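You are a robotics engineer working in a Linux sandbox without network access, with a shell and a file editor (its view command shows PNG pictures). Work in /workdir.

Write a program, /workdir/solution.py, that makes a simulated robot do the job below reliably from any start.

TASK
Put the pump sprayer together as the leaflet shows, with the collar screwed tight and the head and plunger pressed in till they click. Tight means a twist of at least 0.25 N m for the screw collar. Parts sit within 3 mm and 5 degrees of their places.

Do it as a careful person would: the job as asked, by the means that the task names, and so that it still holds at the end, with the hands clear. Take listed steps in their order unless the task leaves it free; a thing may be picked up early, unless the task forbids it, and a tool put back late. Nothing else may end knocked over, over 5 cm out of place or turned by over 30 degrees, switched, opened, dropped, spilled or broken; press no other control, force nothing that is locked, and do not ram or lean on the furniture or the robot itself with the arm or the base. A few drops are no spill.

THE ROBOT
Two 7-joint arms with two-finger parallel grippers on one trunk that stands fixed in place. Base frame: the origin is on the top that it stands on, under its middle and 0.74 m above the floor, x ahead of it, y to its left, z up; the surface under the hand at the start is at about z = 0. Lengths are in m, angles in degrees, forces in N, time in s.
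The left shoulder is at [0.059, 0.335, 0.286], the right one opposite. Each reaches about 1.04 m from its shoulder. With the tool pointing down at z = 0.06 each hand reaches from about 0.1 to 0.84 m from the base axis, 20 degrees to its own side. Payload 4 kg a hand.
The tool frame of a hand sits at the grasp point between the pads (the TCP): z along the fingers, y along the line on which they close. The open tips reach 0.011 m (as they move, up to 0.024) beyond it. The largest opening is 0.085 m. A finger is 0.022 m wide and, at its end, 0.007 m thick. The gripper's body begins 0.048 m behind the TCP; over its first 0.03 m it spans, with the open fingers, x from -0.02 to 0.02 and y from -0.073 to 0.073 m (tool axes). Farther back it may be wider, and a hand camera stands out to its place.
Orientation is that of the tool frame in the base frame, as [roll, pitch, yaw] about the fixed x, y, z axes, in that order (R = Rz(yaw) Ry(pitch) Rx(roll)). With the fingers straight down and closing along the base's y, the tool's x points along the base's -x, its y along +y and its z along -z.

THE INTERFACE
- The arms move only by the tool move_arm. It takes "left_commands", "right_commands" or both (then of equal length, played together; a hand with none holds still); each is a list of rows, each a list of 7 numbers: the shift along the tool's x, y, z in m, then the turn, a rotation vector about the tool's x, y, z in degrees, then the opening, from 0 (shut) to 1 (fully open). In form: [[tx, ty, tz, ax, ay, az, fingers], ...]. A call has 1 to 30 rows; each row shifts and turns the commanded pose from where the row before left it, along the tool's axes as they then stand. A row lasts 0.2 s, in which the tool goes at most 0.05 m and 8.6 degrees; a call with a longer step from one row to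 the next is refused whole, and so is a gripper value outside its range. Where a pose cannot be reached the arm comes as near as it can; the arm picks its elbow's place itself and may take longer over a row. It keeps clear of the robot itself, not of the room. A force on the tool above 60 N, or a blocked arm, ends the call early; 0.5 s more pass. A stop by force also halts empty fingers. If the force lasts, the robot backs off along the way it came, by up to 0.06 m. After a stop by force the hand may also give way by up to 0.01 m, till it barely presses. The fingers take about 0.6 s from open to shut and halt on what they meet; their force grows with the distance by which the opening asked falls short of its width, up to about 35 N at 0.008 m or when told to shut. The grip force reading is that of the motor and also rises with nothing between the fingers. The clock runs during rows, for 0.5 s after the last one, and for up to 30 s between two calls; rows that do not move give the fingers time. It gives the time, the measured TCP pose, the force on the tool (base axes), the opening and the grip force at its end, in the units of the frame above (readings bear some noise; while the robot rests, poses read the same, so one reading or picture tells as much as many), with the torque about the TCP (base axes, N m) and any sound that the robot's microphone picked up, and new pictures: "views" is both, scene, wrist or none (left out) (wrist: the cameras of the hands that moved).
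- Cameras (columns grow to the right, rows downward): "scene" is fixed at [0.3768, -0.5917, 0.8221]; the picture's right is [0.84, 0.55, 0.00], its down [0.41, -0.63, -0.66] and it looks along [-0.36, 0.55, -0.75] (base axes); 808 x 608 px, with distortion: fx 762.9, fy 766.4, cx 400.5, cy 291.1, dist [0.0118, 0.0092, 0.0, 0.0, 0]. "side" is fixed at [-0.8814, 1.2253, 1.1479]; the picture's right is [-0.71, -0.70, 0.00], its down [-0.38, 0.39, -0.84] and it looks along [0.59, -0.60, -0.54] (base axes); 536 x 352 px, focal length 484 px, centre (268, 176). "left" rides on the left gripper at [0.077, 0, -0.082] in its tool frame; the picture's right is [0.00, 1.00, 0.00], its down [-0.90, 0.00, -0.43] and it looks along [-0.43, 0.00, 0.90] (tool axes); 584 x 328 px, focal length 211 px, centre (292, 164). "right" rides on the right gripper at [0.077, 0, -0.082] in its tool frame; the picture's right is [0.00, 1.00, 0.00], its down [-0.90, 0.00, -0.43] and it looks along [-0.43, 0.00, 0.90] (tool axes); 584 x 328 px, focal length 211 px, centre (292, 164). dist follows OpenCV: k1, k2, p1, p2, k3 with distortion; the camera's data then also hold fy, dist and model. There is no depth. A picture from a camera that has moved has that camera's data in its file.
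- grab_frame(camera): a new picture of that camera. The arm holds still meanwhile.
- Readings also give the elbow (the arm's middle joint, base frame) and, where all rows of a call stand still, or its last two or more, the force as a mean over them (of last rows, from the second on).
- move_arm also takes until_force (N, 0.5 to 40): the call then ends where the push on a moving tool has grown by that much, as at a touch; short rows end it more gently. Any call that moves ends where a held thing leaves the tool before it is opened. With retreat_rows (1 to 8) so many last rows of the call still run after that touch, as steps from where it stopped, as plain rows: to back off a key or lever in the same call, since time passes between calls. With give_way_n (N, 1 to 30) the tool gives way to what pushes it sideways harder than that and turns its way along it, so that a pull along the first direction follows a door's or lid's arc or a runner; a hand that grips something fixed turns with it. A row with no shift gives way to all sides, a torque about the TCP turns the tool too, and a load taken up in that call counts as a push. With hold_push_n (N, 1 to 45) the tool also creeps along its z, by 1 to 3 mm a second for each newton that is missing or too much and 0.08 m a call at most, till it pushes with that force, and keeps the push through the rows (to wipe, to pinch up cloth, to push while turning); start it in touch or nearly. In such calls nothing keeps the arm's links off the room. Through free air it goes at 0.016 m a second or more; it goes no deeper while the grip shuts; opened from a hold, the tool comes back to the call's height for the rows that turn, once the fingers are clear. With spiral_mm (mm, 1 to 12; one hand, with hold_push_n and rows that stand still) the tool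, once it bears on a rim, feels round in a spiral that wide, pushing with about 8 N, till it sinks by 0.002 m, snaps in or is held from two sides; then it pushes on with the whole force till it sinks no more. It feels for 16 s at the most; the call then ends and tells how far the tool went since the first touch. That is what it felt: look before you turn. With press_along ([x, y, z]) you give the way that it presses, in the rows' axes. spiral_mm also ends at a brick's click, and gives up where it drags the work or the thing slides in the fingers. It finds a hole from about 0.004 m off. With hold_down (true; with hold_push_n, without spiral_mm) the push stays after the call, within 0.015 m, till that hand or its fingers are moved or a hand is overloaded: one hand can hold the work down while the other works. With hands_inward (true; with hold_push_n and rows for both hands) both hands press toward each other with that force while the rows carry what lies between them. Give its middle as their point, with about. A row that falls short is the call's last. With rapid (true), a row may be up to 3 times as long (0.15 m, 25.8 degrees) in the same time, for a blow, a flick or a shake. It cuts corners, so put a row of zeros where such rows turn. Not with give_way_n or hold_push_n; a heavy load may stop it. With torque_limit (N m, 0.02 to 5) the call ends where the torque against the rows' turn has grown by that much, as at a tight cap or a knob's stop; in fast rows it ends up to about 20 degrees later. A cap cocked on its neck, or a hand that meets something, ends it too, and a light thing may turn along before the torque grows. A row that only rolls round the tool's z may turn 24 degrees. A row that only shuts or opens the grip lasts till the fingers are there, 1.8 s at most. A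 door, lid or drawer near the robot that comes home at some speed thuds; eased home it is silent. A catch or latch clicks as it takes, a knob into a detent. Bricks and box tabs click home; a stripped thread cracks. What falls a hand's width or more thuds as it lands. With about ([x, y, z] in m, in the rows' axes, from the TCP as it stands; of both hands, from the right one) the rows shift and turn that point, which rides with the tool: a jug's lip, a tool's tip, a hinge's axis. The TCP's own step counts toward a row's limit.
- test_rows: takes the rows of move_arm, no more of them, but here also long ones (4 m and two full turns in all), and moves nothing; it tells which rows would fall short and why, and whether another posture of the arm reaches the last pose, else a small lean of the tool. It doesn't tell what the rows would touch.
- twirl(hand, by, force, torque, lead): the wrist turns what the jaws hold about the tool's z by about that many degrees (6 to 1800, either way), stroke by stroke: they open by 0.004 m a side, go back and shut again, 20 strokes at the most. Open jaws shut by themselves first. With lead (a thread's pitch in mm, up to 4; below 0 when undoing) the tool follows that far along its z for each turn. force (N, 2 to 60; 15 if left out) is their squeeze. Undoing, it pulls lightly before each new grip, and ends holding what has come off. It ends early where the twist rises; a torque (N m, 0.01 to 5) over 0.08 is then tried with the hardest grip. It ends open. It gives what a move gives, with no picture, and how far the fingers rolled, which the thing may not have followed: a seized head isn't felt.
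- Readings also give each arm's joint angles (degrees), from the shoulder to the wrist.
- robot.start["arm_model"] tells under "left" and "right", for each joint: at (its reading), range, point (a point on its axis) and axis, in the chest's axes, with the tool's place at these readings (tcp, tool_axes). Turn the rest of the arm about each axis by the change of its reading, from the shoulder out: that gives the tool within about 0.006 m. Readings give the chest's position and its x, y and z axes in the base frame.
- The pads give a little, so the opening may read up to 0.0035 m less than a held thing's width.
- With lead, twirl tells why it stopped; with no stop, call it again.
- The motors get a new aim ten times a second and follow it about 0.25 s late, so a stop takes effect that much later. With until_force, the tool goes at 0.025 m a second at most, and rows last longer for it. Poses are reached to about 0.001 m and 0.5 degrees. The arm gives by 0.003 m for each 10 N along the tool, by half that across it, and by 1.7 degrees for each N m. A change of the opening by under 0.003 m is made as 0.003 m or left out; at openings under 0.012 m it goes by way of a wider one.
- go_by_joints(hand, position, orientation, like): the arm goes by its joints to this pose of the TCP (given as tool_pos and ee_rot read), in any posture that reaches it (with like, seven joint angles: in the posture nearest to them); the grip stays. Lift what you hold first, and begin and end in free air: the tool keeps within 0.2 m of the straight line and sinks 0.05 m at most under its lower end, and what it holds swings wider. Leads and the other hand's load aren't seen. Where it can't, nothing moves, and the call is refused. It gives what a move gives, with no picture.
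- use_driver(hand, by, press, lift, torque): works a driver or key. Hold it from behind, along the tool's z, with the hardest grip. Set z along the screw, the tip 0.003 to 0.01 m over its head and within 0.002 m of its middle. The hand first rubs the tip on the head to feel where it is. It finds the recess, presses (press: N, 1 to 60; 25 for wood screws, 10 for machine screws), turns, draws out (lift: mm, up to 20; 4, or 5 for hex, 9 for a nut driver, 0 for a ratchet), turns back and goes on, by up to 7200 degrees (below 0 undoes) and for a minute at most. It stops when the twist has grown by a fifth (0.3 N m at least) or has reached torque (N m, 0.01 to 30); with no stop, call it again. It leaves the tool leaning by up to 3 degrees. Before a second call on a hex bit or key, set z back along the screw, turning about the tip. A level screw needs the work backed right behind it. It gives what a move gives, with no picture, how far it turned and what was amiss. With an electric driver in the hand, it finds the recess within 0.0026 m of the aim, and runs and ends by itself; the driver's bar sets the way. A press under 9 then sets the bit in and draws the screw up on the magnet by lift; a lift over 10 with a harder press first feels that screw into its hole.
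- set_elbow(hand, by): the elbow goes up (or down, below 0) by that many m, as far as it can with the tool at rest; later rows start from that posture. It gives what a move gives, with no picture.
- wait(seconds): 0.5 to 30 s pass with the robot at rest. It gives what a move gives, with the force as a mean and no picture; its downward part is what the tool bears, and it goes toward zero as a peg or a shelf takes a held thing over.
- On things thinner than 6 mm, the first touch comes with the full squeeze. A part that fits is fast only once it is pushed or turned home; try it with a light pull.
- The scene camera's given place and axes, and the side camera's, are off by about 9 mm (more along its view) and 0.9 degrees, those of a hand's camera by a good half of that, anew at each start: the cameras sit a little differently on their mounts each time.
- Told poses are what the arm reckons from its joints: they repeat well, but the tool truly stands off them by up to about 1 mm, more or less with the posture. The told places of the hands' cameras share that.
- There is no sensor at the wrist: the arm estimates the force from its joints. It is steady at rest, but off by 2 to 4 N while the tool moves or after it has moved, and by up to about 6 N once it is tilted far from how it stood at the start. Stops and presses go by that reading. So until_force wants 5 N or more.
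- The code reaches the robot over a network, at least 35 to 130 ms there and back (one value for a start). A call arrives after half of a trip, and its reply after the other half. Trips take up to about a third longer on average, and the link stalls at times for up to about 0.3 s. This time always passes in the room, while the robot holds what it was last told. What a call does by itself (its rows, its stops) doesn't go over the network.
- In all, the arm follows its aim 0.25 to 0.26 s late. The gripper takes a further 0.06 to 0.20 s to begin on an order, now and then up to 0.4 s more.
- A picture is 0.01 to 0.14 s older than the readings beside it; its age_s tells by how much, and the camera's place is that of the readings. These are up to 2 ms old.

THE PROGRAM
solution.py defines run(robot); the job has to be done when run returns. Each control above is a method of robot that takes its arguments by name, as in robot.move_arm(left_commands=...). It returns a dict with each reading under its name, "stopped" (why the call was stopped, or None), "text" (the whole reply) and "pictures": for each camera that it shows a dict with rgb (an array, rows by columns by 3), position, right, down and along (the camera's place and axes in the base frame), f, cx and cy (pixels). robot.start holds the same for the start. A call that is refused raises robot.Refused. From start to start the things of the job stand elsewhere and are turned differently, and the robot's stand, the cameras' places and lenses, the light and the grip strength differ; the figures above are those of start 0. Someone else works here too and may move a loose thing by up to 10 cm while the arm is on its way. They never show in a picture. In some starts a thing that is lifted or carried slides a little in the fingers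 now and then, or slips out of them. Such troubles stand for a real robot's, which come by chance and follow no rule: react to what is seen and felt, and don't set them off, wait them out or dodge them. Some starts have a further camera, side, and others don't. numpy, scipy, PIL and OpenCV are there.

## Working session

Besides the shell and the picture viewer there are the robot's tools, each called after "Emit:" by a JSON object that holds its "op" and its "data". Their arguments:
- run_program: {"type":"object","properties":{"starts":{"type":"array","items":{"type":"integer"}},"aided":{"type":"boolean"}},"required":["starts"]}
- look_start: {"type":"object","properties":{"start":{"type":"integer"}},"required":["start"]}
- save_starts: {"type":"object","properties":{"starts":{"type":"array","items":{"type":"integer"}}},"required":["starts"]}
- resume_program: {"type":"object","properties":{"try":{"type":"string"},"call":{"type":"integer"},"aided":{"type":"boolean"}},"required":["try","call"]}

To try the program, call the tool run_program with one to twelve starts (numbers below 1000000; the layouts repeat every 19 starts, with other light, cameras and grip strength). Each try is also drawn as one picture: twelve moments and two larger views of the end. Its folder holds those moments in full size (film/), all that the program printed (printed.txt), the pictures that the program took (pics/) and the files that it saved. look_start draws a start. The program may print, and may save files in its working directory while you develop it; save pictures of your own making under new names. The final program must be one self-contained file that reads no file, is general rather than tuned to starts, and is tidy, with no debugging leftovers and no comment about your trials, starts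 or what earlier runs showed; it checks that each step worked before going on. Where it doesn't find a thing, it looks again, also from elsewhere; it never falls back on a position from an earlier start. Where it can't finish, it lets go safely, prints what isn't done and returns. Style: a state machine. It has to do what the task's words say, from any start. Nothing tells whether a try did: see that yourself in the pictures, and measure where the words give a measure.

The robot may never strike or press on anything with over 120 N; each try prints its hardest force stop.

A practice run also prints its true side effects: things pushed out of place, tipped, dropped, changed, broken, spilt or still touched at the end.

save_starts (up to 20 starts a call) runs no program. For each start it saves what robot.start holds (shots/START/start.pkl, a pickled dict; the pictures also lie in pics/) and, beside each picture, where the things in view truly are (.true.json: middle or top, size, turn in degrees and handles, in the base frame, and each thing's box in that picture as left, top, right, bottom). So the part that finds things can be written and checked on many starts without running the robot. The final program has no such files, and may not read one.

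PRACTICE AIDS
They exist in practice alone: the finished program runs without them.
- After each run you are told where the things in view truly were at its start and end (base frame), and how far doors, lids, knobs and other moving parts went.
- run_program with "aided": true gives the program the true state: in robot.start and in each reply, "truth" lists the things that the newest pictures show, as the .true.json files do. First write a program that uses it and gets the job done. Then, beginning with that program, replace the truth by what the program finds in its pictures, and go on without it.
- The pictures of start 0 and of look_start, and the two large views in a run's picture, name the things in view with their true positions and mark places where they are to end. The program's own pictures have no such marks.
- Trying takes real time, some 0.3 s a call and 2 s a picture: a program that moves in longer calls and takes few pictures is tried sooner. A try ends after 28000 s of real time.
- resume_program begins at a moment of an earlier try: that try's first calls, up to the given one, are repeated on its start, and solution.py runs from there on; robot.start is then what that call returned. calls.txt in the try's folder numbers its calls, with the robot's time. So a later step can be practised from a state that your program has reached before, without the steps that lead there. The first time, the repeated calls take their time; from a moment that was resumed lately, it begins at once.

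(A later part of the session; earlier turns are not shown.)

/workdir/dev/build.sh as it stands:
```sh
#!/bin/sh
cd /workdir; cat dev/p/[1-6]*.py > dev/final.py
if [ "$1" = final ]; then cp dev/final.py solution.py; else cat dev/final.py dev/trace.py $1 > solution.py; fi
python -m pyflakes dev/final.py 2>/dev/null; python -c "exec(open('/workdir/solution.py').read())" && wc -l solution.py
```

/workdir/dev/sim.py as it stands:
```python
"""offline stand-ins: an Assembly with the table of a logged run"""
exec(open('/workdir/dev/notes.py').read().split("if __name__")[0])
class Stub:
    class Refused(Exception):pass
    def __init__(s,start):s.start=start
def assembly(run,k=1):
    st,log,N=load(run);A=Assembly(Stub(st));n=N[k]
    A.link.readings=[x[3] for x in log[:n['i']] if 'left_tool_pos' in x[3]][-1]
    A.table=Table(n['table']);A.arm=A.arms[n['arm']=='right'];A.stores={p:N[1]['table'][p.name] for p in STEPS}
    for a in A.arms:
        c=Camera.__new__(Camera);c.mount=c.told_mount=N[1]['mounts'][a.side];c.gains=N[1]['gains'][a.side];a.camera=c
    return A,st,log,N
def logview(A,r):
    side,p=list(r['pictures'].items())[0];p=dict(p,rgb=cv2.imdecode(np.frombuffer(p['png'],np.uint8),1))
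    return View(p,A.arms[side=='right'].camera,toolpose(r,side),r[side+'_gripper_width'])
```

```bash
cd /workdir; cat dev/p/45_vision.py dev/p/50_finding.py
```

```text
# ---------------------------------------------------------------- seeing

EDGE_ERROR = 0.15       # pixels by which a whole outline may be off
FEWEST_POINTS = 25


def ramp(values, zero, one):
    return np.clip((values - zero) / (one - zero), 0, 1)


def colour_maps(rgb):
    """For each colour's name, how well each pixel fits it, from 0 to 1."""
    red, green, blue = np.log(cv2.GaussianBlur(rgb, (0, 0), 0.7) + 8).transpose(2, 0, 1)
    hue, chroma = np.degrees(np.arctan2(green - blue, red - green)), np.hypot(green - blue, red - green)
    light = rgb.mean(2) / np.median(rgb[:len(rgb) * 2 // 3].mean(2))
    plain = ramp(chroma, 0.2, 0.12)

    def tinted(middle, spread, least):
        return ramp(np.abs(hue - middle), spread + 6, spread) * ramp(chroma, least - 0.1, least)

    return {"red": tinted(4, 20, 0.4), "yellow": tinted(82, 15, 0.4), "green": tinted(118, 18, 0.3),
            "wood": tinted(54, 14, 0.25), "white": plain * ramp(light, 0.95, 1.25),
            "grey": plain * ramp(light, 0.2, 0.35) * ramp(light, 1.65, 1.4),
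            "dark": ramp(chroma, 0.3, 0.2) * ramp(light, 0.95, 0.75)}


class Camera:
    """A hand camera's place on the tool, and the gains that make the brightest things in a picture white."""

    def __init__(self, picture, tool):
        axes = Rotation.from_matrix(np.array([picture[name] for name in ("right", "down", "along")]).T)
        self.mount = self.told_mount = np.linalg.inv(tool) @ frame(picture["position"], axes.as_matrix())
        pixels = picture["rgb"].reshape(-1, 3)
        white = pixels[pixels.min(1) >= np.percentile(pixels.min(1), 95)].mean(0)
        self.gains = white.mean() / white


class View:
    """One picture of a hand camera, taken with the tool at a known pose."""

    def __init__(self, picture, camera, tool, width):
        rgb = np.minimum(picture["rgb"] * camera.gains, 255 * camera.gains.min()).astype(np.float32)
        self.camera, self.tool = camera, tool
        self.focal, self.middle = picture["f"], np.array([picture["cx"], picture["cy"]]) - 0.5
        self.size = np.array(rgb.shape[1::-1])
        self.fingers = [(block, tool) for block in finger_blocks(width)]
        self.colours = colour_maps(rgb)
        smooth = cv2.GaussianBlur(np.sqrt(rgb + 4), (0, 0), 0.7)
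        self.slopes = [cv2.Scharr(smooth, -1, dx, 1 - dx, scale=1 / 32) for dx in (1, 0)]
        across = [((self.slopes[0] * math.cos(a) + self.slopes[1] * math.sin(a)) ** 2).sum(2)
                  for a in np.arange(8) * np.pi / 8]
        self.edges = np.array([ramp(np.sqrt(across[k]) - np.sqrt(across[k - 4]), 0.05, 0.5) for k in range(8)])

    @property
    def eye(self):
        return moved(self.tool, self.camera.mount[:3, 3])

    def project(self, points):
        local = moved(np.linalg.inv(self.tool @ self.camera.mount), points)
        return self.focal * local[..., :2] / np.maximum(local[..., 2:], 0.01) + self.middle

    def lookup(self, image, pixels, *layer):
        """The image's values at the nearest pixels; 0 outside the picture."""
        whole = np.rint(pixels).astype(int)
        inside = np.clip(whole, 0, self.size - 1)
        return image[(*layer, inside[..., 1], inside[..., 0])] * (whole == inside).all(-1)

    def shows(self, points, bodies=()):
        """Which points lie in the picture and behind neither the fingers nor the given (body, pose) pairs."""
        pixels = self.project(points)
        seen = ((pixels > 2) & (pixels < self.size - 3)).all(1)
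        for body, pose in (*self.fingers, *bodies) if seen.any() else ():
            local = moved(np.linalg.inv(pose @ body.pose), np.vstack([points, self.eye]))
            seen &= ~body.hides(local[:-1], local[-1], 0.8 * body.rounding + 2e-4)
        return seen

    def contrast(self, pixels, normals):
        """How sharply the colour changes along the normals, at pixels that need not be whole."""
        slopes = [cv2.remap(slope, pixels.astype(np.float32), None, cv2.INTER_CUBIC) for slope in self.slopes]
        return np.linalg.norm(slopes[0] * normals[..., :1] + slopes[1] * normals[..., 1:], axis=-1)


class Outline:
    """The edges and coloured spots that a thing at a pose should show in a view, in the thing's frame."""

    def __init__(self, view, shape, pose, covers=()):
        self.view, self.pose = view, pose
        points, tangents, self.spots, whole = [], [], [], 0
        for body in shape:
            others = [(other, pose) for other in shape if other is not body] + list(covers)
            eye = moved(np.linalg.inv(pose @ body.pose), view.eye)
            (edge, along), skin = body.contour(eye), body.skin()
            skin = skin[~body.hides(skin, eye, -2e-4)]
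            edge_seen, skin_seen = np.split(view.shows(moved(pose @ body.pose, np.r_[edge, skin]), others), [len(edge)])
            points.append(moved(body.pose, edge[edge_seen]))
            tangents.append(along[edge_seen] @ body.pose[:3, :3].T)
            self.spots.append((body.colour, moved(body.pose, skin[skin_seen])))
            whole += len(edge)
        self.points = np.vstack(points)
        self.share = len(self.points) / whole
        here, ahead = (view.project(moved(pose, self.points + step * np.vstack(tangents))) for step in (0, 1e-4))
        self.normals = unit((ahead - here)[:, ::-1] * (1, -1) + 1e-12)
        self.targets = self.weights = None

    def scores(self, poses):
        """How well the picture bears the thing out, from 0 to 1, at each of many poses near this one."""
        view, spots = self.view, sum(len(points) for _, points in self.spots)
        scores = np.zeros(len(poses))
        if len(self.points) < FEWEST_POINTS or spots < 6:
            return scores
        colour = sum(view.lookup(view.colours[name], view.project(moved(poses, points))).sum(1)
                     for name, points in self.spots) / spots
        hopeful = colour > 0.25
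        layers = np.rint(np.arctan2(self.normals[:, 1], self.normals[:, 0]) / (np.pi / 8)).astype(int) % 8
        edges = view.lookup(view.edges, view.project(moved(poses[hopeful], self.points)), layers)
        scores[hopeful] = colour[hopeful] * edges.mean(1)
        return scores

    def snap(self, reach):
        """Pairs each point with the sharpest edge within so many pixels of it."""
        offsets = np.arange(-reach - 0.25, reach + 0.3, 0.25)
        pixels = self.view.project(moved(self.pose, self.points))
        profile = self.view.contrast(pixels[:, None] + offsets[:, None] * self.normals[:, None], self.normals[:, None])
        inner = profile[:, 1:-1]
        peaks = inner * ((inner > profile[:, :-2]) & (inner >= profile[:, 2:]))
        best = (peaks * np.exp(-(offsets[1:-1] / reach) ** 2)).argmax(1)
        self.targets = pixels + offsets[1:-1][best, None] * self.normals
        self.weights = ramp(peaks[np.arange(len(best)), best], 0.1, 0.6)
        return self

    def errors(self, pose, slack=0.7):
        """Weighted misses of the paired points; those beyond the slack, in pixels, count for less and less."""
        misses = ((self.view.project(moved(pose, self.points)) - self.targets) * self.normals).sum(1)
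        eased = np.sign(misses) * slack * np.sqrt(np.log1p((misses / slack) ** 2))
        return eased * self.weights / (EDGE_ERROR * math.sqrt(len(misses)))


def solve(errors, leeway, start):
    """The likeliest changes, given the errors that they leave and how large each may be expected to be."""
    leeway, changes = np.asarray(leeway, float), np.array(start, float)
    free = leeway > 0

    def residuals(shares):
        changes[free] = shares * leeway[free]
        return np.r_[errors(changes), shares]

    residuals(least_squares(residuals, changes[free] / leeway[free], method="lm", xtol=1e-4).x)
    return changes


def refine(views, shape, pose, about, leeway, covers=(), start=None):
    """Fits a thing's pose to the edges in the views.

    The leeway tells how far it may be from the given pose, as shifts and turns in the frame about.
    The search begins at the pose start, if there is one.
    """
    relative = np.linalg.inv(about) @ pose
    twist = np.zeros(6) if start is None else twist_of(np.linalg.inv(about) @ start @ np.linalg.inv(relative))
    for reach in (3.0, 2.0, 1.5):
        outlines = [Outline(view, shape, about @ twisted(twist) @ relative, covers) for view in views]
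        outlines = [outline.snap(reach) for outline in outlines if len(outline.points) >= FEWEST_POINTS]
        if outlines:
            twist = solve(lambda each: np.concatenate([o.errors(about @ twisted(each) @ relative) for o in outlines]),
                          leeway, twist)
    return about @ twisted(twist) @ relative


def score(views, shape, pose, covers=()):
    return scan(views, shape, pose, frame(), frame()[None], covers)[0]


def grid(*spans):
    """Poses on a grid; each span is the twist's index, how far it goes either way and its step."""
    ticks = [[0.0]] * 6
    for index, reach, step in spans:
        ticks[index] = np.arange(-round(reach / step), round(reach / step) + 1) * step
    return twisted(np.stack(np.meshgrid(*ticks), -1).reshape(-1, 6))


def scan(views, shape, pose, about, moves, covers=()):
    """The best of many moves of a thing, made in the frame about, as (score, pose)."""
    poses = about @ moves @ (np.linalg.inv(about) @ pose)
    scores = np.mean([Outline(view, shape, pose, covers).scores(poses) for view in views], axis=0)
    return scores.max(), poses[scores.argmax()]


def follow(views, shape, pose, about, stages, leeway, covers=()):
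    """Scans the stages' moves one after another and then fits the edges; gives (score, pose)."""
    start = pose
    for moves in stages:
        start = scan(views, shape, start, about, moves, covers)[1]
    pose = refine(views, shape, pose, about, leeway, covers, start)
    return score(views, shape, pose, covers), pose


def highest(options):
    return max(options, key=lambda option: option[0], default=(0.0, None))


def best_few(options, count, least=0.0):
    """The poses of the best among (score, pose) pairs."""
    return [pose for fit, pose in sorted(options, key=lambda option: -option[0])[:count] if fit > least]


# ---------------------------------------------------------------- finding things

SEEN = 0.3              # the score from which a thing counts as seen
SURE = 0.55             # the score at which a search ends early
DOUBT = 0.04            # how much better a slide or a tilt has to fit the picture to be believed
LANDMARKS = ("bottle", *(part.name for part in STEPS))
CELL = 0.04
CELLS = np.stack(np.meshgrid(np.arange(-0.08, 0.62, CELL), np.arange(-0.6, 0.62, CELL), [0.0]), -1).reshape(-1, 3)


def cells_near(pose, radius):
    return CELLS[np.linalg.norm(CELLS[:, :2] - pose[:2, 3], axis=1) < radius]


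def has_heading(name, pose):
    """Whether a thing at this pose looks different once it is turned about the vertical."""
    return name == "head" or abs(pose[2, 2]) < 0.99


def level_moves(view, name, pose, reach):
    step = 1.3 * np.linalg.norm(pose[:3, 3] - view.eye) / view.focal
    return grid((0, reach, step), (1, reach, step), (5, 10 * has_heading(name, pose), 2.5))


def locate(view, name, pose, reach, covers):
    """A thing within reach of where it is expected, at the same height; gives (score, pose)."""
    leeway = (0.02, 0.02, 0, 0, 0, 10 * has_heading(name, pose))
    moves = level_moves(view, name, pose, reach)
    return follow([view], SHAPES[name], pose, frame(pose[:3, 3]), [moves], leeway, covers)


def colour_matches(view, shape, stance, cells):
    """For the cells where a thing's colours stand out best from what is round it, the pose at which they do."""
    skins = [moved(stance @ body.pose, body.skin()) for body in shape]
    around = (np.vstack(skins)[:, None] + circle(0.012, 0, 0.01)[0]).reshape(-1, 3)
    for body in shape:
        local = moved(np.linalg.inv(stance @ body.pose), np.vstack([around - 0.2 * UP, 100 * UP]))
        around = around[~body.hides(local[:-1], local[-1], 0.005 + body.rounding)]

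    def tint(colour, poses, points, count):
        sample = points[np.linspace(0, len(points) - 1, count).astype(int)]
        return view.lookup(view.colours[colour], view.project(moved(poses, sample))).mean(1)

    found, moves = [], grid((0, 0.016, 0.008), (1, 0.016, 0.008), (5, 180, 7.5))
    for poses in (frame(cell) @ moves for cell in cells):
        own = np.mean([tint(body.colour, poses, skin, 7) for body, skin in zip(shape, skins)], axis=0)
        scores = own * (1 - tint(shape[0].colour, poses, around, 20)) ** 2
        found.append((scores.max(), poses[scores.argmax()] @ stance))
    return best_few(found, 10)


def candidates(view, name, stance, covers, cells):
    """The likeliest places of a thing in these cells of the table, given how it would stand or lie at the origin."""
    shape = SHAPES[name]
    points = (cells[:, None] + (grid((0, 0.018, 0.0045), (1, 0.018, 0.0045)) @ stance)[:, :3, 3]).reshape(-1, 3)
    tint = view.lookup(view.colours[shape[0].colour], view.project(points))
    tint[tint > 0] *= view.shows(points[tint > 0] + 0.005 * UP, covers)
    cells = cells[tint.reshape(len(cells), -1).mean(1) > 0.02]
    turning = has_heading(name, stance)
    poses = colour_matches(view, shape, stance, cells) if turning else [frame(cell) @ stance for cell in cells]
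    found = [scan([view], shape, pose, frame(pose[:3, 3]), level_moves(view, name, pose, CELL / 2), covers)
             for pose in poses]
    return [locate(view, name, pose, 0.006, covers)[1] for pose in best_few(found, 4, SEEN / 2)]


def search(views, name, height, covers, cells=CELLS):
    """An upright thing with its top at this height, judged by the two views that show it best; gives (score, pose)."""
    found = []
    for view in views:
        for pose in candidates(view, name, shift(z=height), covers, cells):
            fits = sorted(locate(other, name, pose, 0.003, covers)[0] for other in views)
            found.append((np.mean(fits[-2:]), pose))
        if highest(found)[0] > SURE:
            break
    return highest(found)


def evidence(views, shape, pose, covers):
    """A thing's score in all the views together; it stays low for one that would be mostly hidden."""
    outlines = [Outline(view, shape, pose, covers) for view in views]
    weights = np.array([outline.share ** 2 for outline in outlines])
    return weights @ [outline.scores(pose[None])[0] for outline in outlines] / (weights.sum() + 0.1)


def find_loose(views, part, covers, cells, enough):
    """A part that stands, lies or leans in these cells; gives (score, pose) as soon as a score is enough."""
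    shape, found = SHAPES[part.name], []
    for stance in part.rests:
        level = (0.003, 0.003, 0, 0, 0, 3 * has_heading(part.name, stance))
        rough = [(evidence(views, shape, pose, covers), pose)
                 for view in views for pose in candidates(view, part.name, stance, covers, cells)]
        for pose in best_few(rough, 2):
            pose = refine(views, shape, pose, frame(middle_of(part, pose)), level, covers)
            found.append((evidence(views, shape, pose, covers) + DOUBT, pose))
        if highest(found)[0] > enough:
            return highest(found)
    stages = [grid(*[(axis, 0.01, 0.002) for axis in (0, 1, 2)]), grid(*[(axis, 12, 3) for axis in (3, 4, 5)])]
    for pose in best_few(found, 3):
        for _ in range(2):
            pose = follow(views, shape, pose, frame(middle_of(part, pose)), stages, [0.01] * 3 + [10] * 3, covers)[1]
        found.append((evidence(views, shape, pose, covers), pose))
    return highest(found)


def find_leaflet(views):
    """The leaflet, by the step from the table to the white sheet at its lower corners; gives (score, pose)."""
    sheet = SHAPES["leaflet"][0]
    half = sheet.high[1]

    def fits(poses, margin):
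        pairs = [((0, y, margin), (0, y, -margin)) for y in np.linspace(-0.19, 0.19, 12)]
        pairs += [((0, side * (half - margin), z), (0, side * (half + margin), z))
                  for side in (-1, 1) for z in (0.03, 0.07, 0.11, 0.15)]
        inside, outside = (moved(poses @ sheet.pose, points) for points in zip(*pairs))
        steps = [view.lookup(view.colours["white"], view.project(inside))
                 * (1 - view.lookup(view.colours["white"], view.project(outside))) for view in views]
        return np.mean(steps, axis=(0, 2))

    pose = shift(x=0.4)
    for step, spans in ((0.012, (0.24, 0.3, 45)), (0.004, (0.02, 0.04, 6))):
        poses = pose @ grid((0, spans[0], step), (1, spans[1], step), (5, spans[2], 250 * step))
        scores = fits(poses, 1.2 * step)
        pose = poses[scores.argmax()]
    return scores.max(), pose


def find_nest(views, bottle, covers):
    """The square nest under the bottle. Its x axis is the side, to the left of the label, where the nozzle goes."""
    turns = [frame(bottle[:3, 3]) @ turn("z", heading) for heading in range(45, 135, 2)]
    fit, pose = highest((score(views, SHAPES["nest"], each, covers), each) for each in turns)
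    return fit, refine(views, SHAPES["nest"], pose, pose, (0, 0, 0, 0, 0, 3), covers)


def calibrate(views, table, names):
    """Fits the camera's place on the tool together with the places of the named things; gives the latter."""
    camera, poses = views[0].camera, [table[name] for name in names]
    leeway = np.ravel([(0.003, 0.003, 0.007, 0.35, 0.35, 0.35)]
                      + [(0.02, 0.02, 0, 0, 0, 3 * (name == "head")) for name in names])
    changes = np.zeros(len(leeway))

    def adopt(values):
        mount, *moves = twisted(values.reshape(-1, 6))
        camera.mount = camera.told_mount @ mount
        return [pose @ move for pose, move in zip(poses, moves)]

    for reach in (0.024, 0.004):
        outlines, places = [], adopt(changes)
        for view, (index, name) in itertools.product(views, enumerate(names)):
            fit, pose = locate(view, name, places[index], reach, table.covers(name))
            if fit > SEEN:
                outlines.append((index, Outline(view, SHAPES[name], pose, table.covers(name)).snap(1.5)))
        if len(outlines) < len(views) - 1:
            raise Setback("too little was recognised to calibrate the camera")

        def errors(values, slack):
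            trial = adopt(values)
            return np.concatenate([outline.errors(trial[index], slack) for index, outline in outlines])

        for slack in (4.0, 0.7):
            changes = solve(lambda values: errors(values, slack), leeway, changes)
    return dict(zip(names, adopt(changes)))


def track(view, part, grip):
    """Where a held part sits after any slide between the fingers, as (score, pose in the tool frame)."""
    shape, held = SHAPES[part.name], view.tool @ grip
    about = view.tool @ frame((grip @ part.handle.pose)[:3, 3])
    spin = 2.0 if part is HEAD else 0.0
    fit, still = follow([view], shape, held, about, [], (4e-4, 3e-4, 3e-4, 0.3, 0.3, spin / 4))
    shifts, tilts = grid((0, 0.015, 7e-4), (2, 0.03, 7e-4)), grid((3, 9, 0.4), (4, 16, 0.4))
    slid = [follow([view], shape, held, about, stages, (0.003, 5e-4, 0.01, 1.5, 1.5, spin))
            for stages in ((shifts, tilts), (tilts, shifts), (grid((5, 7 * spin, 0.5)), grid((2, 0.03, 5e-4)), tilts))]
    fit, pose = highest([(fit + DOUBT, still), *slid])
    return fit, np.linalg.inv(view.tool) @ pose


def sighting(views, part, seat, covers):
    """How a part sits on the bottle, given its pose if it were home; gives (score, pose)."""
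    shape, spin = SHAPES[part.name], 3.0 * (part is HEAD)
    rise = (part.gates[0] - part.seat) / 2
    heights = shift(z=rise) @ grid((0, 0.003, 0.001), (1, 0.003, 0.001), (2, rise + 0.008, 7e-4), (5, 2 * spin, 2))
    pose = scan(views, shape, seat, seat, heights, covers)[1]
    tilts, shifts = grid((3, 20, 2), (4, 20, 2), (2, 0.004, 0.001)), grid(*[(axis, 0.004, 7e-4) for axis in range(3)])
    fit, level = follow(views, shape, pose, pose, [], (0.003, 0.003, 0.003, 1, 1, spin), covers)
    cocked = follow(views, shape, pose, pose, [tilts, shifts], (0.003, 0.003, 0.003, 8, 8, spin), covers)
    return highest([(fit + DOUBT, level), cocked])
```

```bash
cd /workdir; cat dev/p/60_machine.py
```

```text
# ---------------------------------------------------------------- the state machine

LOOKOUTS = tuple(pointing_down((x, y, 0.36), heading) for x, y, heading in (
    (0.22, 0.0, 0), (0.2, 0.0, 150), (0.25, 0.17, 60), (0.25, -0.17, -60), (0.36, 0.0, -100), (0.36, 0.0, 100)))
ALL_SIDES = (-120, 0, 120)
RACK_TOP = [(Block("wood", (-1, -1, 0), (1, 1, 0.129)), frame())]
PATIENCE = 70           # the effort spent on one part, in states and costs of setbacks, before the work is given up
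REMEDIES = 2            # how often something is tried again before the part is taken afresh
SEATED = 0.0025         # how far a part may stand above its seat
LEVEL = 4.0             # how far it may be tilted there


class Assembly:
    """Each state is a method that does its work, checks it and returns the next state.

    survey -> calibrate_other_hand -> (approach -> take -> lift -> carry -> aim -> fit -> check) per part -> finish.
    From check a part may go to press, tighten or loosen and is then checked again.
    A setback leads to recover, and from there to another try at the bottle, to put_back or to a search for the part.
    A fallen part goes through inspect, and through lay_down if it lies so that it cannot be put in at once.
    When the patience is spent, give_up frees the hand and the work ends.
    """

    def __init__(self, robot):
        self.link = Link(robot)
        self.arms = [Arm(self.link, side) for side in ("left", "right")]
        self.arm = self.arms[1]
        self.table = Table()
        self.necks = {}                 # the bottle's pose as each arm reckons it
        self.stores = {}                # where the parts waited at first
        self.close_views = []           # of the bottle by the arm at work, since it was last touched
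        self.done = 0                   # how many parts are in place
        self.fast = set()               # the parts that have clicked home or are screwed tight
        self.handle = SEAL.handle       # where the part is taken,
        self.grasp = frame()            # with the tool at this pose in its frame
        self.blocked = []               # the arms and tool poses with which a part could not be taken
        self.taken = self.grip = None   # the held part in the tool's frame: as it was taken, and as last seen
        self.target = None              # the part's pose with its top face at the height of the neck
        self.remedies = 0               # tried since the part was last taken or let go

    def run(self):
        state, effort = self.survey, collections.Counter()
        while state:
            effort[self.part] += 1
            ending = state in (self.give_up, self.finish)
            try:
                state = self.give_up if effort[self.part] > PATIENCE and not ending else state()
            except Setback as setback:
                print(f"{state.__name__} ({self.part.name}): {setback}")
                effort[self.part] += setback.cost
                if isinstance(setback, Blocked) and state in (self.approach, self.take):
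                    self.blocked.append((self.arm, self.table[self.part.name] @ self.grasp))
                state = None if ending else self.recover
        left = ", ".join(part.name for part in STEPS[self.done:])
        print(f"Not done: {left}." if left else "The sprayer is assembled.")

    # ------------------------------------------------------------ what the states share

    @property
    def part(self):
        return STEPS[min(self.done, len(STEPS) - 1)]

    @property
    def holding(self):
        return self.grip is not None and self.arm.width > 0.3 * self.handle.width and self.arm.reading("grip_force") > 5

    @property
    def errand(self):
        """The state that follows once the part is lifted."""
        return self.carry if self.handle is self.part.handle else self.lay_down

    def space(self, arm=None, without=None):
        """An arm's room; for the idle arm, as it will be once the arm at work is parked."""
        arm = arm or self.arm
        other = self.other(arm)
        joints = other.chain.posture(other.rest) if other is self.arm else other.joints
        return Space(arm, other, joints, self.table, without)

    def other(self, arm):
        return self.arms[1 - self.arms.index(arm)]

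    def use(self, arm):
        if arm is not self.arm:
            travel(self.space(), self.arm.rest)
            self.arm, self.close_views = arm, []
            if arm in self.necks:
                self.table["bottle"] = self.necks[arm]

    def plans(self, place, direct=True):
        spaces = [self.space(arm, self.part) for arm in self.arms]
        if direct:
            return direct_plans(spaces, self.arm, self.part, place, self.on_axis("bottle", 0))
        return laying_plans(spaces, self.arm, self.part, place)

    def look_for(self, name, finder, views, fewest=1, enough=SEEN):
        """Puts a thing on the map, looking from one place after another until the finder's score is enough."""
        lookouts = [pose for pose in LOOKOUTS if self.arm.chain.posture(pose) is not None]
        while True:
            fit, pose = finder(views) if len(views) >= fewest else (0.0, None)
            if fit > (enough if lookouts else SEEN):
                self.table[name] = pose
                return
            if not lookouts:
                raise DeadEnd(f"the {name} is nowhere to be seen")
            self.arm.set_opening(FULL_OPENING)
            travel(self.space(), lookouts.pop(0))
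            views.insert(0, self.arm.look())

    def look_round(self, point, spins):
        """Views from over a point, with the hand turned to each of these angles."""
        space, views = self.space(), []
        poses = viewpoints(space, point, spins)
        if len(poses) < 2:
            raise DeadEnd("there is no room to look at it")
        self.arm.set_opening(FULL_OPENING)
        for pose in poses:
            travel(space, pose)
            views.append(self.arm.look())
        return views

    def sweep(self):
        axis = self.table["bottle"][:2, 3]
        return [view for height in (0.32, 0.2) for view in self.look_round((*axis, height), ALL_SIDES)]

    def close_up(self):
        if not self.close_views:
            top = max(pose[2, 3] for pose in self.table.values() if gap(pose, self.table["bottle"]) < 0.03)
            self.close_views = self.look_round((*self.table["bottle"][:2, 3], top + 0.045), (-90, 90))
        return self.close_views

    def on_axis(self, name, height):
        """The upright pose on a thing's axis, so high over the neck, turned as the head has to be."""
        return frame((*self.table[name][:2, 3], NECK_HEIGHT + height), self.table["nest"][:3, :3])

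    def seat(self):
        return self.on_axis("bottle", COLLAR_TIGHT if self.part is COLLAR and COLLAR in self.fast else self.part.seat)

    def measure_host(self):
        """Measures the axis that the part goes on, as the arm at work reckons it; tells whether it was seen."""
        name = self.part.host
        pose, shifts = self.table[name], grid((0, 0.004, 5e-4), (1, 0.004, 5e-4))
        fit, pose = follow(self.close_up(), SHAPES[name], pose, frame(pose[:3, 3]), [shifts],
                           (0.003, 0.003, 0.001, 0, 0, 0), self.table.covers(name))
        if fit > SEEN:
            self.table[name] = pose
        return fit > SEEN

    def relocate(self, reach):
        """Looks at the part again and tells how far it is from where it was thought to be."""
        name = self.part.name
        fit, pose = locate(self.arm.look(), name, self.table[name], reach, self.table.covers(name))
        if fit < SEEN:
            raise Setback("it is not where it was last seen")
        shifted, self.table[name] = gap(pose, self.table[name]), pose
        return shifted

    def check_hold(self):
        if not self.holding:
            raise Setback("it has slipped out of the fingers")

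    def carry_to(self, goal):
        travel(self.space(without=self.part), goal, balls_at(self.part, self.grip))
        self.check_hold()

    def tool_at(self, height):
        """The tool's pose that has the held part's top face so high over the neck."""
        return raised(self.target, height) @ np.linalg.inv(self.grip)

    def hangs(self, pose):
        """Whether the part, at this pose, has yet to pass its last edge."""
        return pose[2, 3] - NECK_HEIGHT > self.part.gates[-1] - 0.005

    def is_fast(self):
        """Whether the part is screwed tight or has been heard to click home."""
        if self.part.clicks and any(word in sound for sound in self.link.sounds for word in ("snap", "click")):
            self.fast.add(self.part)
        self.link.sounds.clear()
        return self.part in self.fast

    def push_home(self, force, way=-UP):
        for _ in range(5):
            before = self.arm.pose[2, 3]
            self.arm.press(force, 8, way)
            if self.is_fast() or before - self.arm.pose[2, 3] < 0.001:
                break

    def let_go(self):
        self.grip = None
        self.arm.set_opening(self.handle.opening)
        check_free(self.arm.rise(LOOK_HEIGHT))

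    # ------------------------------------------------------------ the states

    def survey(self):
        """Finds everything on the table with one hand's camera, and calibrates that camera."""
        for arm in self.arms:
            check_free(arm.rise(max(0.0, 0.38 - arm.pose[2, 3])))
        self.use(self.other(self.arm))
        table, views = self.table, []
        table.clear()
        self.look_for("bottle", lambda views: search(views[:1], "bottle", NECK_HEIGHT, []), views)
        views += self.sweep()
        table.update(calibrate(views, table, ["bottle"]))
        self.look_for("leaflet", find_leaflet, views)
        self.look_for("nest", lambda views: find_nest(views, table["bottle"], table.covers("nest")), views)
        for part in (SEAL, COLLAR, HEAD, PLUNGER, BARREL):
            covers = table.covers(part.name) + (RACK_TOP if part in (PLUNGER, BARREL) else [])
            cells = cells_near(table["plunger"], 0.1) if part is BARREL else CELLS
            self.look_for(part.name, lambda views: search(views, part.name, part.stored, covers, cells), views)
        plunger, barrel = table["plunger"][:3, 3], table["barrel"][:3, 3]
        table["rack"] = frame(plunger * (1, 1, 0)) @ turn("z", bearing(barrel - plunger))
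        table["board"] = raised(table["head"], -HEAD.stored)
        table.update(calibrate(views, table, LANDMARKS))
        self.necks = {self.arm: table["bottle"]}
        return self.calibrate_other_hand

    def calibrate_other_hand(self):
        self.use(self.other(self.arm))
        self.table.update(calibrate(self.sweep(), self.table, LANDMARKS))
        self.necks[self.arm] = self.table["bottle"]
        self.stores = {part: self.table[part.name] for part in STEPS}
        return self.approach

    def search(self):
        """Looks for a part that has been moved or has slipped out of the fingers."""
        part, name = self.part, self.part.name
        covers = self.table.covers(name)

        def finder(views):
            stored = np.mean(sorted(locate(view, name, self.stores[part], 0.005, covers)[0] for view in views)[-2:])
            found = [(stored + DOUBT, self.stores[part]), sighting(views[:2], part, self.seat(), covers)]
            if highest(found)[0] < SURE:
                found.append(find_loose(views, part, covers, CELLS, SURE))
            return highest(found)

        self.look_for(name, finder, [], fewest=2, enough=SURE)
        self.close_views = []
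        if gap(self.table[name], self.table["bottle"]) < 0.02:
            return self.check
        fallen = self.table[name] is not self.stores[part] and (self.taken is not None or tilt(self.table[name]) > 1)
        return self.inspect if fallen else self.approach

    def inspect(self):
        """Looks closely at a part that has fallen, from several sides, to see how it lies."""
        part, name = self.part, self.part.name
        middle = middle_of(part, self.table[name])
        inward = unit((OPEN_AIR - middle) * (1, 1, 0))
        options = itertools.product((middle + 0.115 * UP + aside * inward for aside in (0, 0.05, 0.1, 0.2)),
                                    (self.arm, self.other(self.arm)))
        over, arm = max(options, key=lambda pair: len(viewpoints(self.space(pair[1]), pair[0], ALL_SIDES)))
        self.use(arm)
        views = self.look_round(over, ALL_SIDES)
        fit, pose = find_loose(views, part, self.table.covers(name), cells_near(frame(middle), 0.13), 1.0)
        if fit < SEEN:
            raise DeadEnd("it is not where it seemed to be")
        self.table[name] = pose
        return self.approach

    def approach(self):
        """Chooses an arm and a grasp, and hovers over the part for a closer look."""
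        part, place = self.part, self.table[self.part.name]
        for arm, self.handle, self.grasp in itertools.chain(self.plans(place), self.plans(place, direct=False)):
            if all(arm is not other or angle_between(pose, place @ self.grasp) > 25 for other, pose in self.blocked):
                break
        else:
            self.blocked = []
            raise DeadEnd("there is no way to take it")
        self.use(arm)
        if part.host != "bottle" and not self.measure_host():
            print(f"approach ({part.name}): the {part.host} is not as it was left")
            self.done, self.close_views = self.done - 1, []
            return self.check
        self.arm.set_opening(self.handle.opening)
        travel(self.space(), raised(place @ self.grasp, LOOK_HEIGHT))
        return self.take if self.relocate(0.012) < 0.005 else self.approach

    def take(self):
        """Lowers the open fingers round the part, makes sure that it is still there and grips it."""
        part, arm = self.part, self.arm
        goal = self.table[part.name] @ self.grasp
        check_free(arm.line(raised(goal, 0.032), step=0.02))
        if arm.feel(goal, 10):
            raise Blocked("the fingers have met something")
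        if self.relocate(0.005) > 0.003:
            raise Setback("it has moved")
        arm.set_opening(0.0)
        self.taken = self.grip = self.handle.squared(np.linalg.inv(arm.pose) @ self.table[part.name])
        self.remedies = 0
        if not self.holding:
            raise Setback("the fingers closed on nothing")
        return self.lift

    def lift(self):
        """Draws the part straight up, feeling for the way out if its lower end catches under a rim."""
        arm = self.arm
        clear = arm.pose[2, 3] + lift_from(self.part, self.table[self.part.name])
        for _ in range(REMEDIES):
            caught = arm.feel(raised(arm.pose, clear - arm.pose[2, 3]), 12)
            self.check_hold()
            if not caught:
                return self.errand
            arm.press(8, 3, way=UP, spiral_mm=3)
        print(f"lift ({self.part.name}): it is caught")
        return self.put_back

    def lay_down(self):
        """Sets a part that lay awkwardly down on a free spot, so that it can be taken the right way."""
        arm, space, load = self.arm, self.space(without=self.part), balls_at(self.part, self.grip)
        ways = itertools.islice(layings(space, self.part, self.grip, self.handle.opening), 16)
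        goals = [goal for goal in ways if space.route(arm.joints, raised(goal, 0.04), arm.width, load)]
        if not goals:
            raise Setback("there is no place to lay it down")
        goal = next((goal for goal in goals if any(self.plans(goal @ self.grip))), goals[0])
        self.carry_to(raised(goal, 0.04))
        arm.feel(goal, 6)
        self.table[self.part.name] = arm.pose @ self.grip
        self.let_go()
        return self.inspect

    def carry(self):
        """Brings the part over the bottle and sees how it sits in the fingers there."""
        part, arm = self.part, self.arm
        self.target = best_placing(self.space(without=part), part, np.linalg.inv(self.grip),
                                   self.on_axis(part.host, 0), arm.joints[6])
        if self.target is None:
            raise Setback("there is no way to place it")
        self.carry_to(self.tool_at(part.gates[0] + 0.025))
        if part is not SEAL:
            fit, grip = track(arm.look(), part, self.taken)
            self.grip = grip if fit > SEEN else self.taken
        return self.aim

    def aim(self):
        """Brings the part to just over its hole; one that takes a hard push must be seen to be still in line."""
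        part, arm = self.part, self.arm
        self.close_views = []
        check_free(arm.line(self.tool_at(part.gates[0] + 0.012), step=0.007))
        arm.feel(self.tool_at(part.gates[0] + 0.004), 7)
        self.check_hold()
        if part.clicks and self.remedies < REMEDIES:
            fit, grip = track(arm.look(), part, self.grip)
            if fit > SEEN and (angle_between(grip, self.grip) > 1.5 or gap(grip, self.grip) > 0.0015):
                raise Setback("it has slid in the fingers")
        return self.fit

    def fit(self):
        """Lowers the part into its place, feeling for the hole if an edge catches, and pushes it home."""
        part, arm = self.part, self.arm
        for height in (*(gate + 0.004 for gate in part.gates[1:]), part.seat - 0.004):
            if part is COLLAR and height < part.gates[1]:
                self.target[:2, 3] = self.table["bottle"][:2, 3]    # once over the barrel, it has to meet the thread
            if arm.feel(self.tool_at(height), 7):
                break
        self.check_hold()
        if part is not SEAL:
            for _ in part.gates:
                if self.hangs(arm.pose @ self.grip):
                    arm.press(part.push, 3, spiral_mm=4 * (1 + self.remedies))
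            if self.hangs(arm.pose @ self.grip):
                raise Setback("it does not find its hole")
            proud = (arm.pose @ self.grip)[2, 3] - self.seat()[2, 3]
            if not self.is_fast() if part.clicks else proud > SEATED:
                self.push_home(part.push)
        self.table[part.name] = arm.pose @ self.grip
        self.remedies = 0
        self.let_go()
        return self.check

    def check(self):
        """Measures how the part sits on the bottle and decides what it still needs."""
        part, seat = self.part, self.seat()
        fit, pose = sighting(self.close_up(), part, seat, self.table.covers(part.name))
        if fit < SEEN:
            raise Setback("it is not on the bottle")
        self.table[part.name] = pose
        proud = pose[2, 3] - seat[2, 3]
        seated = proud < SEATED and tilt(pose) < LEVEL
        if self.is_fast():
            if part is COLLAR and not seated:
                return self.loosen
        elif part is not SEAL and self.hangs(pose):
            return self.approach
        elif part.clicks:               # it sticks by now, so a pull on it would lift the bottle
            return self.press if self.remedies < 2 * REMEDIES else self.give_up
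        elif not seated:
            return self.press if self.remedies < REMEDIES else self.approach
        elif part is COLLAR:
            past_thread = proud < -0.006
            return self.approach if past_thread or self.remedies >= REMEDIES else self.tighten
        self.done, self.remedies, self.blocked, self.taken = self.done + 1, 0, [], None
        return self.approach if self.done < len(STEPS) else self.finish

    def press(self):
        """Presses on the part's top face with both fingertips, drawing a cocked part's high side in to the hole.

        A head that is jammed with its nozzle up or down is levered level, with shut fingers on its high end.
        """
        part, arm, top = self.part, self.arm, self.table[self.part.name]
        spot, width, way = top[:3, 3], part.handle.width - 0.013, unit(top[:3, 2] * (2, 2, -1))
        across = bearing(top[:3, 0]) if part is HEAD else bearing(top[:3, 2]) + 90
        if part is HEAD and abs(top[2, 0]) > math.sin(math.radians(1.5)):
            spot = moved(top, (0.036, 0, -0.005) if top[2, 0] > 0 else (-0.019, 0, 0))
            width, way, across = 0.0, -UP, across + 90
        ahead = bearing(spot - arm.chain.shoulder)
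        touch = pointing_down(spot, ahead + wrapped(across - ahead, 180)) @ shift(z=-fingertip(width))
        self.remedies += 1
        self.close_views = []
        arm.set_opening(width)
        travel(self.space(), raised(touch, 0.03))
        arm.feel(raised(touch, -0.005), 6)
        self.push_home(part.push * 4 / 3, way)
        arm.rise(0.04)
        return self.check

    def twirl_collar(self, degrees, calls):
        """Turns the collar stroke by stroke; tells whether the twist rose to the torque that was set."""
        arm, top = self.arm, self.table["collar"][:3, 3]
        goal = frame(top) @ COLLAR.handle.grasp(bearing(top - arm.chain.shoulder), 0)
        self.remedies += 1
        self.close_views = []
        self.handle = COLLAR.handle
        arm.set_opening(self.handle.opening)
        travel(self.space(), raised(goal, LOOK_HEIGHT))
        check_free(arm.line(raised(goal, 0.025), step=0.02))
        if arm.feel(goal, 10):
            raise Blocked("the fingers have met something")
        torque = TIGHTENING if degrees > 0 else 2 * TIGHTENING
        replies = (self.link.call("twirl", hand=arm.side, by=degrees, force=25, torque=torque,
                                  lead=math.copysign(THREAD_PITCH, degrees)) for _ in range(calls))
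        tight = any("rose to the torque" in (reply["stopped"] or "") for reply in replies)
        self.let_go()
        return tight

    def tighten(self):
        if self.twirl_collar(1500, 3):
            self.fast.add(COLLAR)
        return self.check

    def loosen(self):
        """Undoes a collar that went tight before it was down, so that its thread can start afresh."""
        self.twirl_collar(-720, 1)
        self.fast.remove(COLLAR)
        return self.check

    def recover(self):
        """Backs off after a setback and takes up the work from what the hand holds."""
        if not self.stores:
            return self.survey
        if not self.holding:
            self.let_go()
            return self.search
        held = self.arm.pose @ self.grip
        if gap(held, self.table["bottle"]) < 0.03:
            self.arm.feel(raised(self.arm.pose, NECK_HEIGHT + self.part.gates[0] + 0.025 - held[2, 3]), 20)
        self.remedies += 1
        return self.errand if self.remedies <= REMEDIES else self.put_back

    def put_back(self):
        """Returns the held part to where it was taken from."""
        arm, goal = self.arm, self.table[self.part.name] @ np.linalg.inv(self.grip)
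        if gap(arm.pose, goal) > 0.015:
            self.carry_to(raised(goal, lift_from(self.part, self.table[self.part.name])))
        if arm.feel(goal, 7) and arm.pose[2, 3] - goal[2, 3] > 0.01:
            arm.press(8, 3, spiral_mm=6)
            arm.feel(raised(arm.pose, goal[2, 3] - arm.pose[2, 3]), 7)
        self.let_go()
        return self.search

    def give_up(self):
        if self.holding:
            self.put_back()
        else:
            self.let_go()
        return self.finish

    def finish(self):
        travel(self.space(), self.arm.rest)


def run(robot):
    Assembly(robot).run()
```

```bash
cd /workdir; cat dev/trace.py; dev/build.sh final; awk 'length>120' solution.py | wc -l; ls runs | tail -5
```

```text
# ---- development wrapper
import pickle, traceback, time as _time
LOG=[];NOTES=[]
def pack(r):
    r={k:v for k,v in r.items() if k not in('text',)}
    if r.get('pictures'): r['pictures']={k:{**{a:b for a,b in p.items() if a!='rgb'},'png':cv2.imencode('.png',p['rgb'])[1].tobytes()} for k,p in r['pictures'].items()}
    return r
class Spy:
    def __init__(s,robot): s._r=robot;s.start=robot.start;s.Refused=robot.Refused;s.tag=''
    def __getattr__(s,n):
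        def f(**kw):
            try:r=getattr(s._r,n)(**kw)
            except s.Refused as e: LOG.append((s.tag,n,kw,{'refused':str(e)}));raise
            LOG.append((s.tag,n,kw,pack(r)))
            return {k:v for k,v in r.items() if k!='truth'}
        return f
STATES='survey calibrate_other_hand search approach take carry aim fit check press tighten loosen recover give_up finish lift put_back inspect lay_down set_down turn_over straighten'.split()
def _wrap(name):
    fn=getattr(Assembly,name)
    def g(self):
        spy=self.link.robot;spy.tag=self.part.name+':'+name;part=self.part;t=_time.process_time();err=None
        try: return fn(self)
        except Setback as e: err=str(e);raise
        finally:
            NOTES.append(dict(i=len(LOG),state=name,part=part.name,err=err,table={k:v.copy() for k,v in self.table.items()},grip=None if self.grip is None else self.grip.copy(),taken=None if self.taken is None else self.taken.copy(),arm=self.arm.side,
                mounts={a.side:a.camera.mount.copy() for a in self.arms if a.camera},gains={a.side:a.camera.gains for a in self.arms if a.camera},cpu=_time.process_time()-t,time=self.link.readings.get('time'),scores=SCORES[:]));SCORES.clear()
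    g.__name__=name;setattr(Assembly,name,g)
for _n in STATES:
    if hasattr(Assembly,_n):_wrap(_n)
SCORES=[]
def _rec(name):
    fn=globals()[name]
    def g(*a,**k):
        r=fn(*a,**k);SCORES.append((name,round(float(r[0]),2)));return r
    globals()[name]=g
for _n in('sighting','track','search','find_loose','find_leaflet','find_nest'):_rec(_n)
_mh=Assembly.measure_host
def _mh2(self):
    global follow
    f=follow;_rec('follow')
    try: return _mh(self)
    finally: follow=f
Assembly.measure_host=_mh2
def run(robot):
    spy=Spy(robot)
    try: Assembly(spy).run()
    finally:
        pickle.dump((pack(robot.start),LOG),open('log.pkl','wb'));pickle.dump(NOTES,open('notes.pkl','wb'))
1695 solution.py
0
031_start203
031_start204
031_start205
031_start206
031_start207
```

```bash
cd /workdir; cat dev/t_loose.py; cat dev/cases.py; cat dev/t_tight.py; cat /tmp/near0.txt /tmp/far0.txt; dev/build.sh
```

```text
"""t_loose.py parts [far|near] : find_loose on logged views against the truth"""
exec(open('/workdir/dev/cases.py').read())
mode=sys.argv[2]
def near_cases():
    out=[]
    for f in sorted(glob.glob('/workdir/runs/02[3-5]*/notes.pkl')+glob.glob('/workdir/runs/03*/notes.pkl')):
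        N=pickle.load(open(f,'rb'));seen=set()
        for k,n in enumerate(N):
            if n['state']=='inspect' and n['part'] not in seen and 'room' not in (n['err'] or ''): out.append((f.split('/')[3],n['part'],k));seen.add(n['part'])
    return out
def job(c):
    A,views,tr=case(*c);name=c[1]
    if tr['centre'][2]>0.08 or tr['centre'][0]>0.6 or not views:return
    t=time.process_time()
    if mode=='far': fit,pose=find_loose(views[:2],PARTS[name],A.table.covers(name),CELLS,SURE)
    else: fit,pose=find_loose(views,PARTS[name],A.table.covers(name),cells_near(frame(tr['centre']),0.13),1.0)
    t=time.process_time()-t
    if pose is None:return f'{c} none <<<'
    err=np.linalg.norm(centre(name,pose)-tr['centre'])*1e3
    return f"{c[0][1:3]}.{c[0][9:]} {name} t{tr['tilt']} {t:.0f}s -> {fit:.2f} e{err:.0f} t{tilt(pose):.0f}"+('  <<<' if err>6 or abs(tilt(pose)-tr['tilt'])>8 else '')
if __name__=='__main__':
    with Pool(2) as P:
        for o in P.imap(job,[c for n in sys.argv[1].split(',') for c in (list_cases() if mode=='far' else near_cases()) if c[1]==n]):
            if o:print(o,flush=True)
"""cases of fallen or moved parts: (label, name, views, table, truth)"""
exec(open('/workdir/dev/sim.py').read())
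def list_cases():
    out=[]
    for f in sorted(glob.glob('/workdir/runs/022*/notes.pkl')):
        out+=[(f.split('/')[3],n,None) for n in('barrel','plunger','head','collar','seal')]
    for f in sorted(glob.glob('/workdir/runs/01[89]*/notes.pkl')+glob.glob('/workdir/runs/02[013-9]*/notes.pkl')+glob.glob('/workdir/runs/03*/notes.pkl')):
        N=pickle.load(open(f,'rb'));seen=set()
        for k,n in enumerate(N):
            if n['state']=='search' and n['part'] not in seen: out.append((f.split('/')[3],n['part'],k));seen.add(n['part'])
    return out
def case(run,name,k):
    A,st,log,N=assembly(run)
    if k is None:
        tr=truth_at(st,log,len(log))[NAMES[name]]
        views=[logview(A,r) for t,n,kw,r in log if t=='lookout' and r.get('pictures')]
        for p in STEPS:A.table.pop(p.name)
    else:
        A.table=Table(N[k-1]['table']);tr=truth_at(st,log,N[k]['i'])[NAMES[name]]
        views=[logview(A,r) for t,n,kw,r in log[N[k-1]['i']:N[k]['i']] if r.get('pictures')]
    return A,views,tr
PARTS={p.name:p for p in STEPS}
exec(open('/workdir/dev/sim.py').read())
import glob,os
def tight_cases():
    out=[]
    for run in sorted(glob.glob('/workdir/runs/0[23]*_*')):
        run=os.path.basename(run)
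        if int(run[:3]) in range(26,30):continue
        try: st,log,N=load(run)
        except Exception: continue
        seen=set()
        for k,n in enumerate(N):
            if n['state']=='approach' and n['err'] and 'no way' in n['err'] and n['part'] not in seen:
                tr=truth_at(st,log,n['i']).get(NAMES[n['part']])
                if tr and np.linalg.norm(centre(n['part'],n['table'][n['part']])-tr['centre'])<0.008: seen.add(n['part']);out.append((run,k,n['part']))
    return out
def best(A,part,handles,extra):
    place=A.table[part.name];space=A.space(A.arm,part);o=[]
    for h in handles:
        c=np.array([h.grasp(*a) for a in itertools.product(h.headings,h.leans)])
        s=np.min([space.spare(raised(place,up)@c,h.width+extra) for up in (0,0.03)],axis=0);o.append('%.0f'%(s.max()*1e3))
    return o
if __name__=='__main__':
  for run,k,name in tight_cases():
    A,st,log,N=assembly(run,k);part=[p for p in STEPS if p.name==name][0];A.done=STEPS.index(part);place=A.table[name]
    now=next(itertools.chain(A.plans(place),A.plans(place,False)),None) is not None
    print(run,name,centre(name,place).round(3),'t%.0f'%tilt(place),'plan now' if now else 'NONE',best(A,part,[part.handle,*part.spares],0.022),best(A,part,[part.handle,*part.spares],0.010),flush=True)
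23.201 barrel t83 3s -> 0.22 e157 t83  <<<
23.202 barrel t83 18s -> 0.54 e1 t83
('023_start203', 'barrel', 18) none <<<
23.205 barrel t84 9s -> 0.44 e2 t83
24.200 barrel t83 29s -> 0.58 e1 t83
24.202 barrel t83 39s -> 0.67 e1 t83
24.203 barrel t83 27s -> 0.63 e1 t83
24.204 barrel t79 38s -> 0.66 e2 t79
24.205 barrel t92 33s -> 0.44 e2 t92
30.303 barrel t83 39s -> 0.65 e1 t83
31.200 barrel t83 30s -> 0.63 e2 t83
31.201 barrel t92 24s -> 0.59 e1 t90
31.202 barrel t87 23s -> 0.68 e1 t87
31.203 barrel t83 38s -> 0.60 e1 t83
31.204 barrel t88 38s -> 0.36 e19 t100  <<<
31.206 barrel t84 33s -> 0.68 e1 t83
31.207 barrel t83 36s -> 0.69 e1 t83
25.205 head t164 30s -> 0.72 e2 t164
30.305 head t106 29s -> 0.48 e5 t174  <<<
31.200 head t90 28s -> 0.57 e2 t90
31.201 head t101 26s -> 0.66 e1 t98
31.202 head t90 31s -> 0.58 e1 t87
31.203 head t180 28s -> 0.70 e1 t180
31.204 head t4 28s -> 0.77 e1 t4
31.205 head t4 18s -> 0.80 e2 t0
31.206 head t4 31s -> 0.80 e1 t4
25.201 plunger t85 8s -> 0.68 e2 t85
25.202 plunger t85 10s -> 0.53 e0 t85
25.209 plunger t85 9s -> 0.58 e2 t85
31.200 plunger t0 9s -> 0.86 e2 t0
31.202 plunger t85 13s -> 0.62 e2 t85
31.203 plunger t0 9s -> 0.85 e0 t0
31.204 plunger t0 12s -> 0.88 e1 t0
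31.205 plunger t50 10s -> 0.62 e2 t50
31.206 plunger t0 10s -> 0.86 e1 t0
31.207 plunger t85 8s -> 0.54 e1 t85
22.200 barrel t83 18s -> 0.51 e3 t83
22.201 barrel t84 19s -> 0.48 e0 t83
22.202 barrel t83 3s -> 0.64 e2 t83
22.203 barrel t83 18s -> 0.44 e3 t83
22.204 barrel t83 18s -> 0.39 e1365 t10  <<<
22.205 barrel t83 18s -> 0.44 e7 t78  <<<
22.206 barrel t87 3s -> 0.58 e4 t83
22.207 barrel t84 19s -> 0.55 e2 t83
21.135 barrel t50 21s -> 0.61 e1 t51
23.201 barrel t83 20s -> 0.48 e12 t91  <<<
23.202 barrel t83 20s -> 0.49 e285 t83  <<<
23.203 barrel t83 20s -> 0.51 e2 t83
23.205 barrel t84 3s -> 0.60 e1 t83
24.200 barrel t83 19s -> 0.49 e1 t83
24.202 barrel t83 3s -> 0.62 e2 t83
24.204 barrel t79 3s -> 0.57 e4 t83
24.205 barrel t92 21s -> 0.51 e7 t83  <<<
30.303 barrel t83 3s -> 0.58 e1 t83
31.200 barrel t83 3s -> 0.61 e3 t83
31.201 barrel t92 11s -> 0.63 e6 t100  <<<
31.202 barrel t87 3s -> 0.62 e3 t83
31.203 barrel t83 19s -> 0.48 e3 t83
31.204 barrel t88 19s -> 0.41 e547 t46  <<<
31.206 barrel t84 20s -> 0.58 e1 t85
31.207 barrel t83 3s -> 0.56 e1 t83
22.200 head t90 3s -> 0.64 e2 t90
22.201 head t56 8s -> 0.49 e6 t155  <<<
22.202 head t90 3s -> 0.69 e1 t90
22.203 head t90 3s -> 0.65 e2 t90
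22.204 head t5 1s -> 0.62 e13 t0  <<<
22.205 head t4 1s -> 0.72 e2 t0
22.206 head t180 6s -> 0.76 e1 t180
22.207 head t90 7s -> 0.55 e5 t173  <<<
25.205 head t164 8s -> 0.70 e6 t180  <<<
25.208 head t0 1s -> 0.60 e10 t0  <<<
30.305 head t106 3s -> 0.56 e6 t90  <<<
31.200 head t90 6s -> 0.50 e10 t171  <<<
31.201 head t101 7s -> 0.52 e4 t177  <<<
31.202 head t90 3s -> 0.56 e6 t90  <<<
31.203 head t0 1s -> 0.57 e11 t0  <<<
31.204 head t4 2s -> 0.57 e13 t0  <<<
31.205 head t4 1s -> 0.66 e2 t0
31.206 head t4 2s -> 0.78 e2 t0
31.207 head t4 2s -> 0.11 e19 t0  <<<
22.200 plunger t85 3s -> 0.50 e0 t85
22.201 plunger t90 4s -> 0.49 e6 t91
22.202 plunger t0 1s -> 0.67 e1 t0
22.203 plunger t0 1s -> 0.69 e0 t0
22.204 plunger t50 4s -> 0.54 e5 t47
22.205 plunger t85 1s -> 0.56 e1 t85
22.206 plunger t85 3s -> 0.45 e3 t85
22.207 plunger t85 1s -> 0.55 e1 t85
25.201 plunger t85 1s -> 0.58 e2 t85
25.202 plunger t85 1s -> 0.57 e2 t85
25.209 plunger t85 5s -> 0.52 e3 t83
31.200 plunger t0 1s -> 0.79 e2 t0
31.202 plunger t85 1s -> 0.61 e2 t85
31.203 plunger t0 1s -> 0.64 e0 t0
31.204 plunger t0 2s -> 0.70 e1 t0
31.205 plunger t50 4s -> 0.58 e3 t47
31.206 plunger t0 2s -> 0.75 e2 t0
31.207 plunger t85 5s -> 0.51 e1 t85
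1745 solution.py
```

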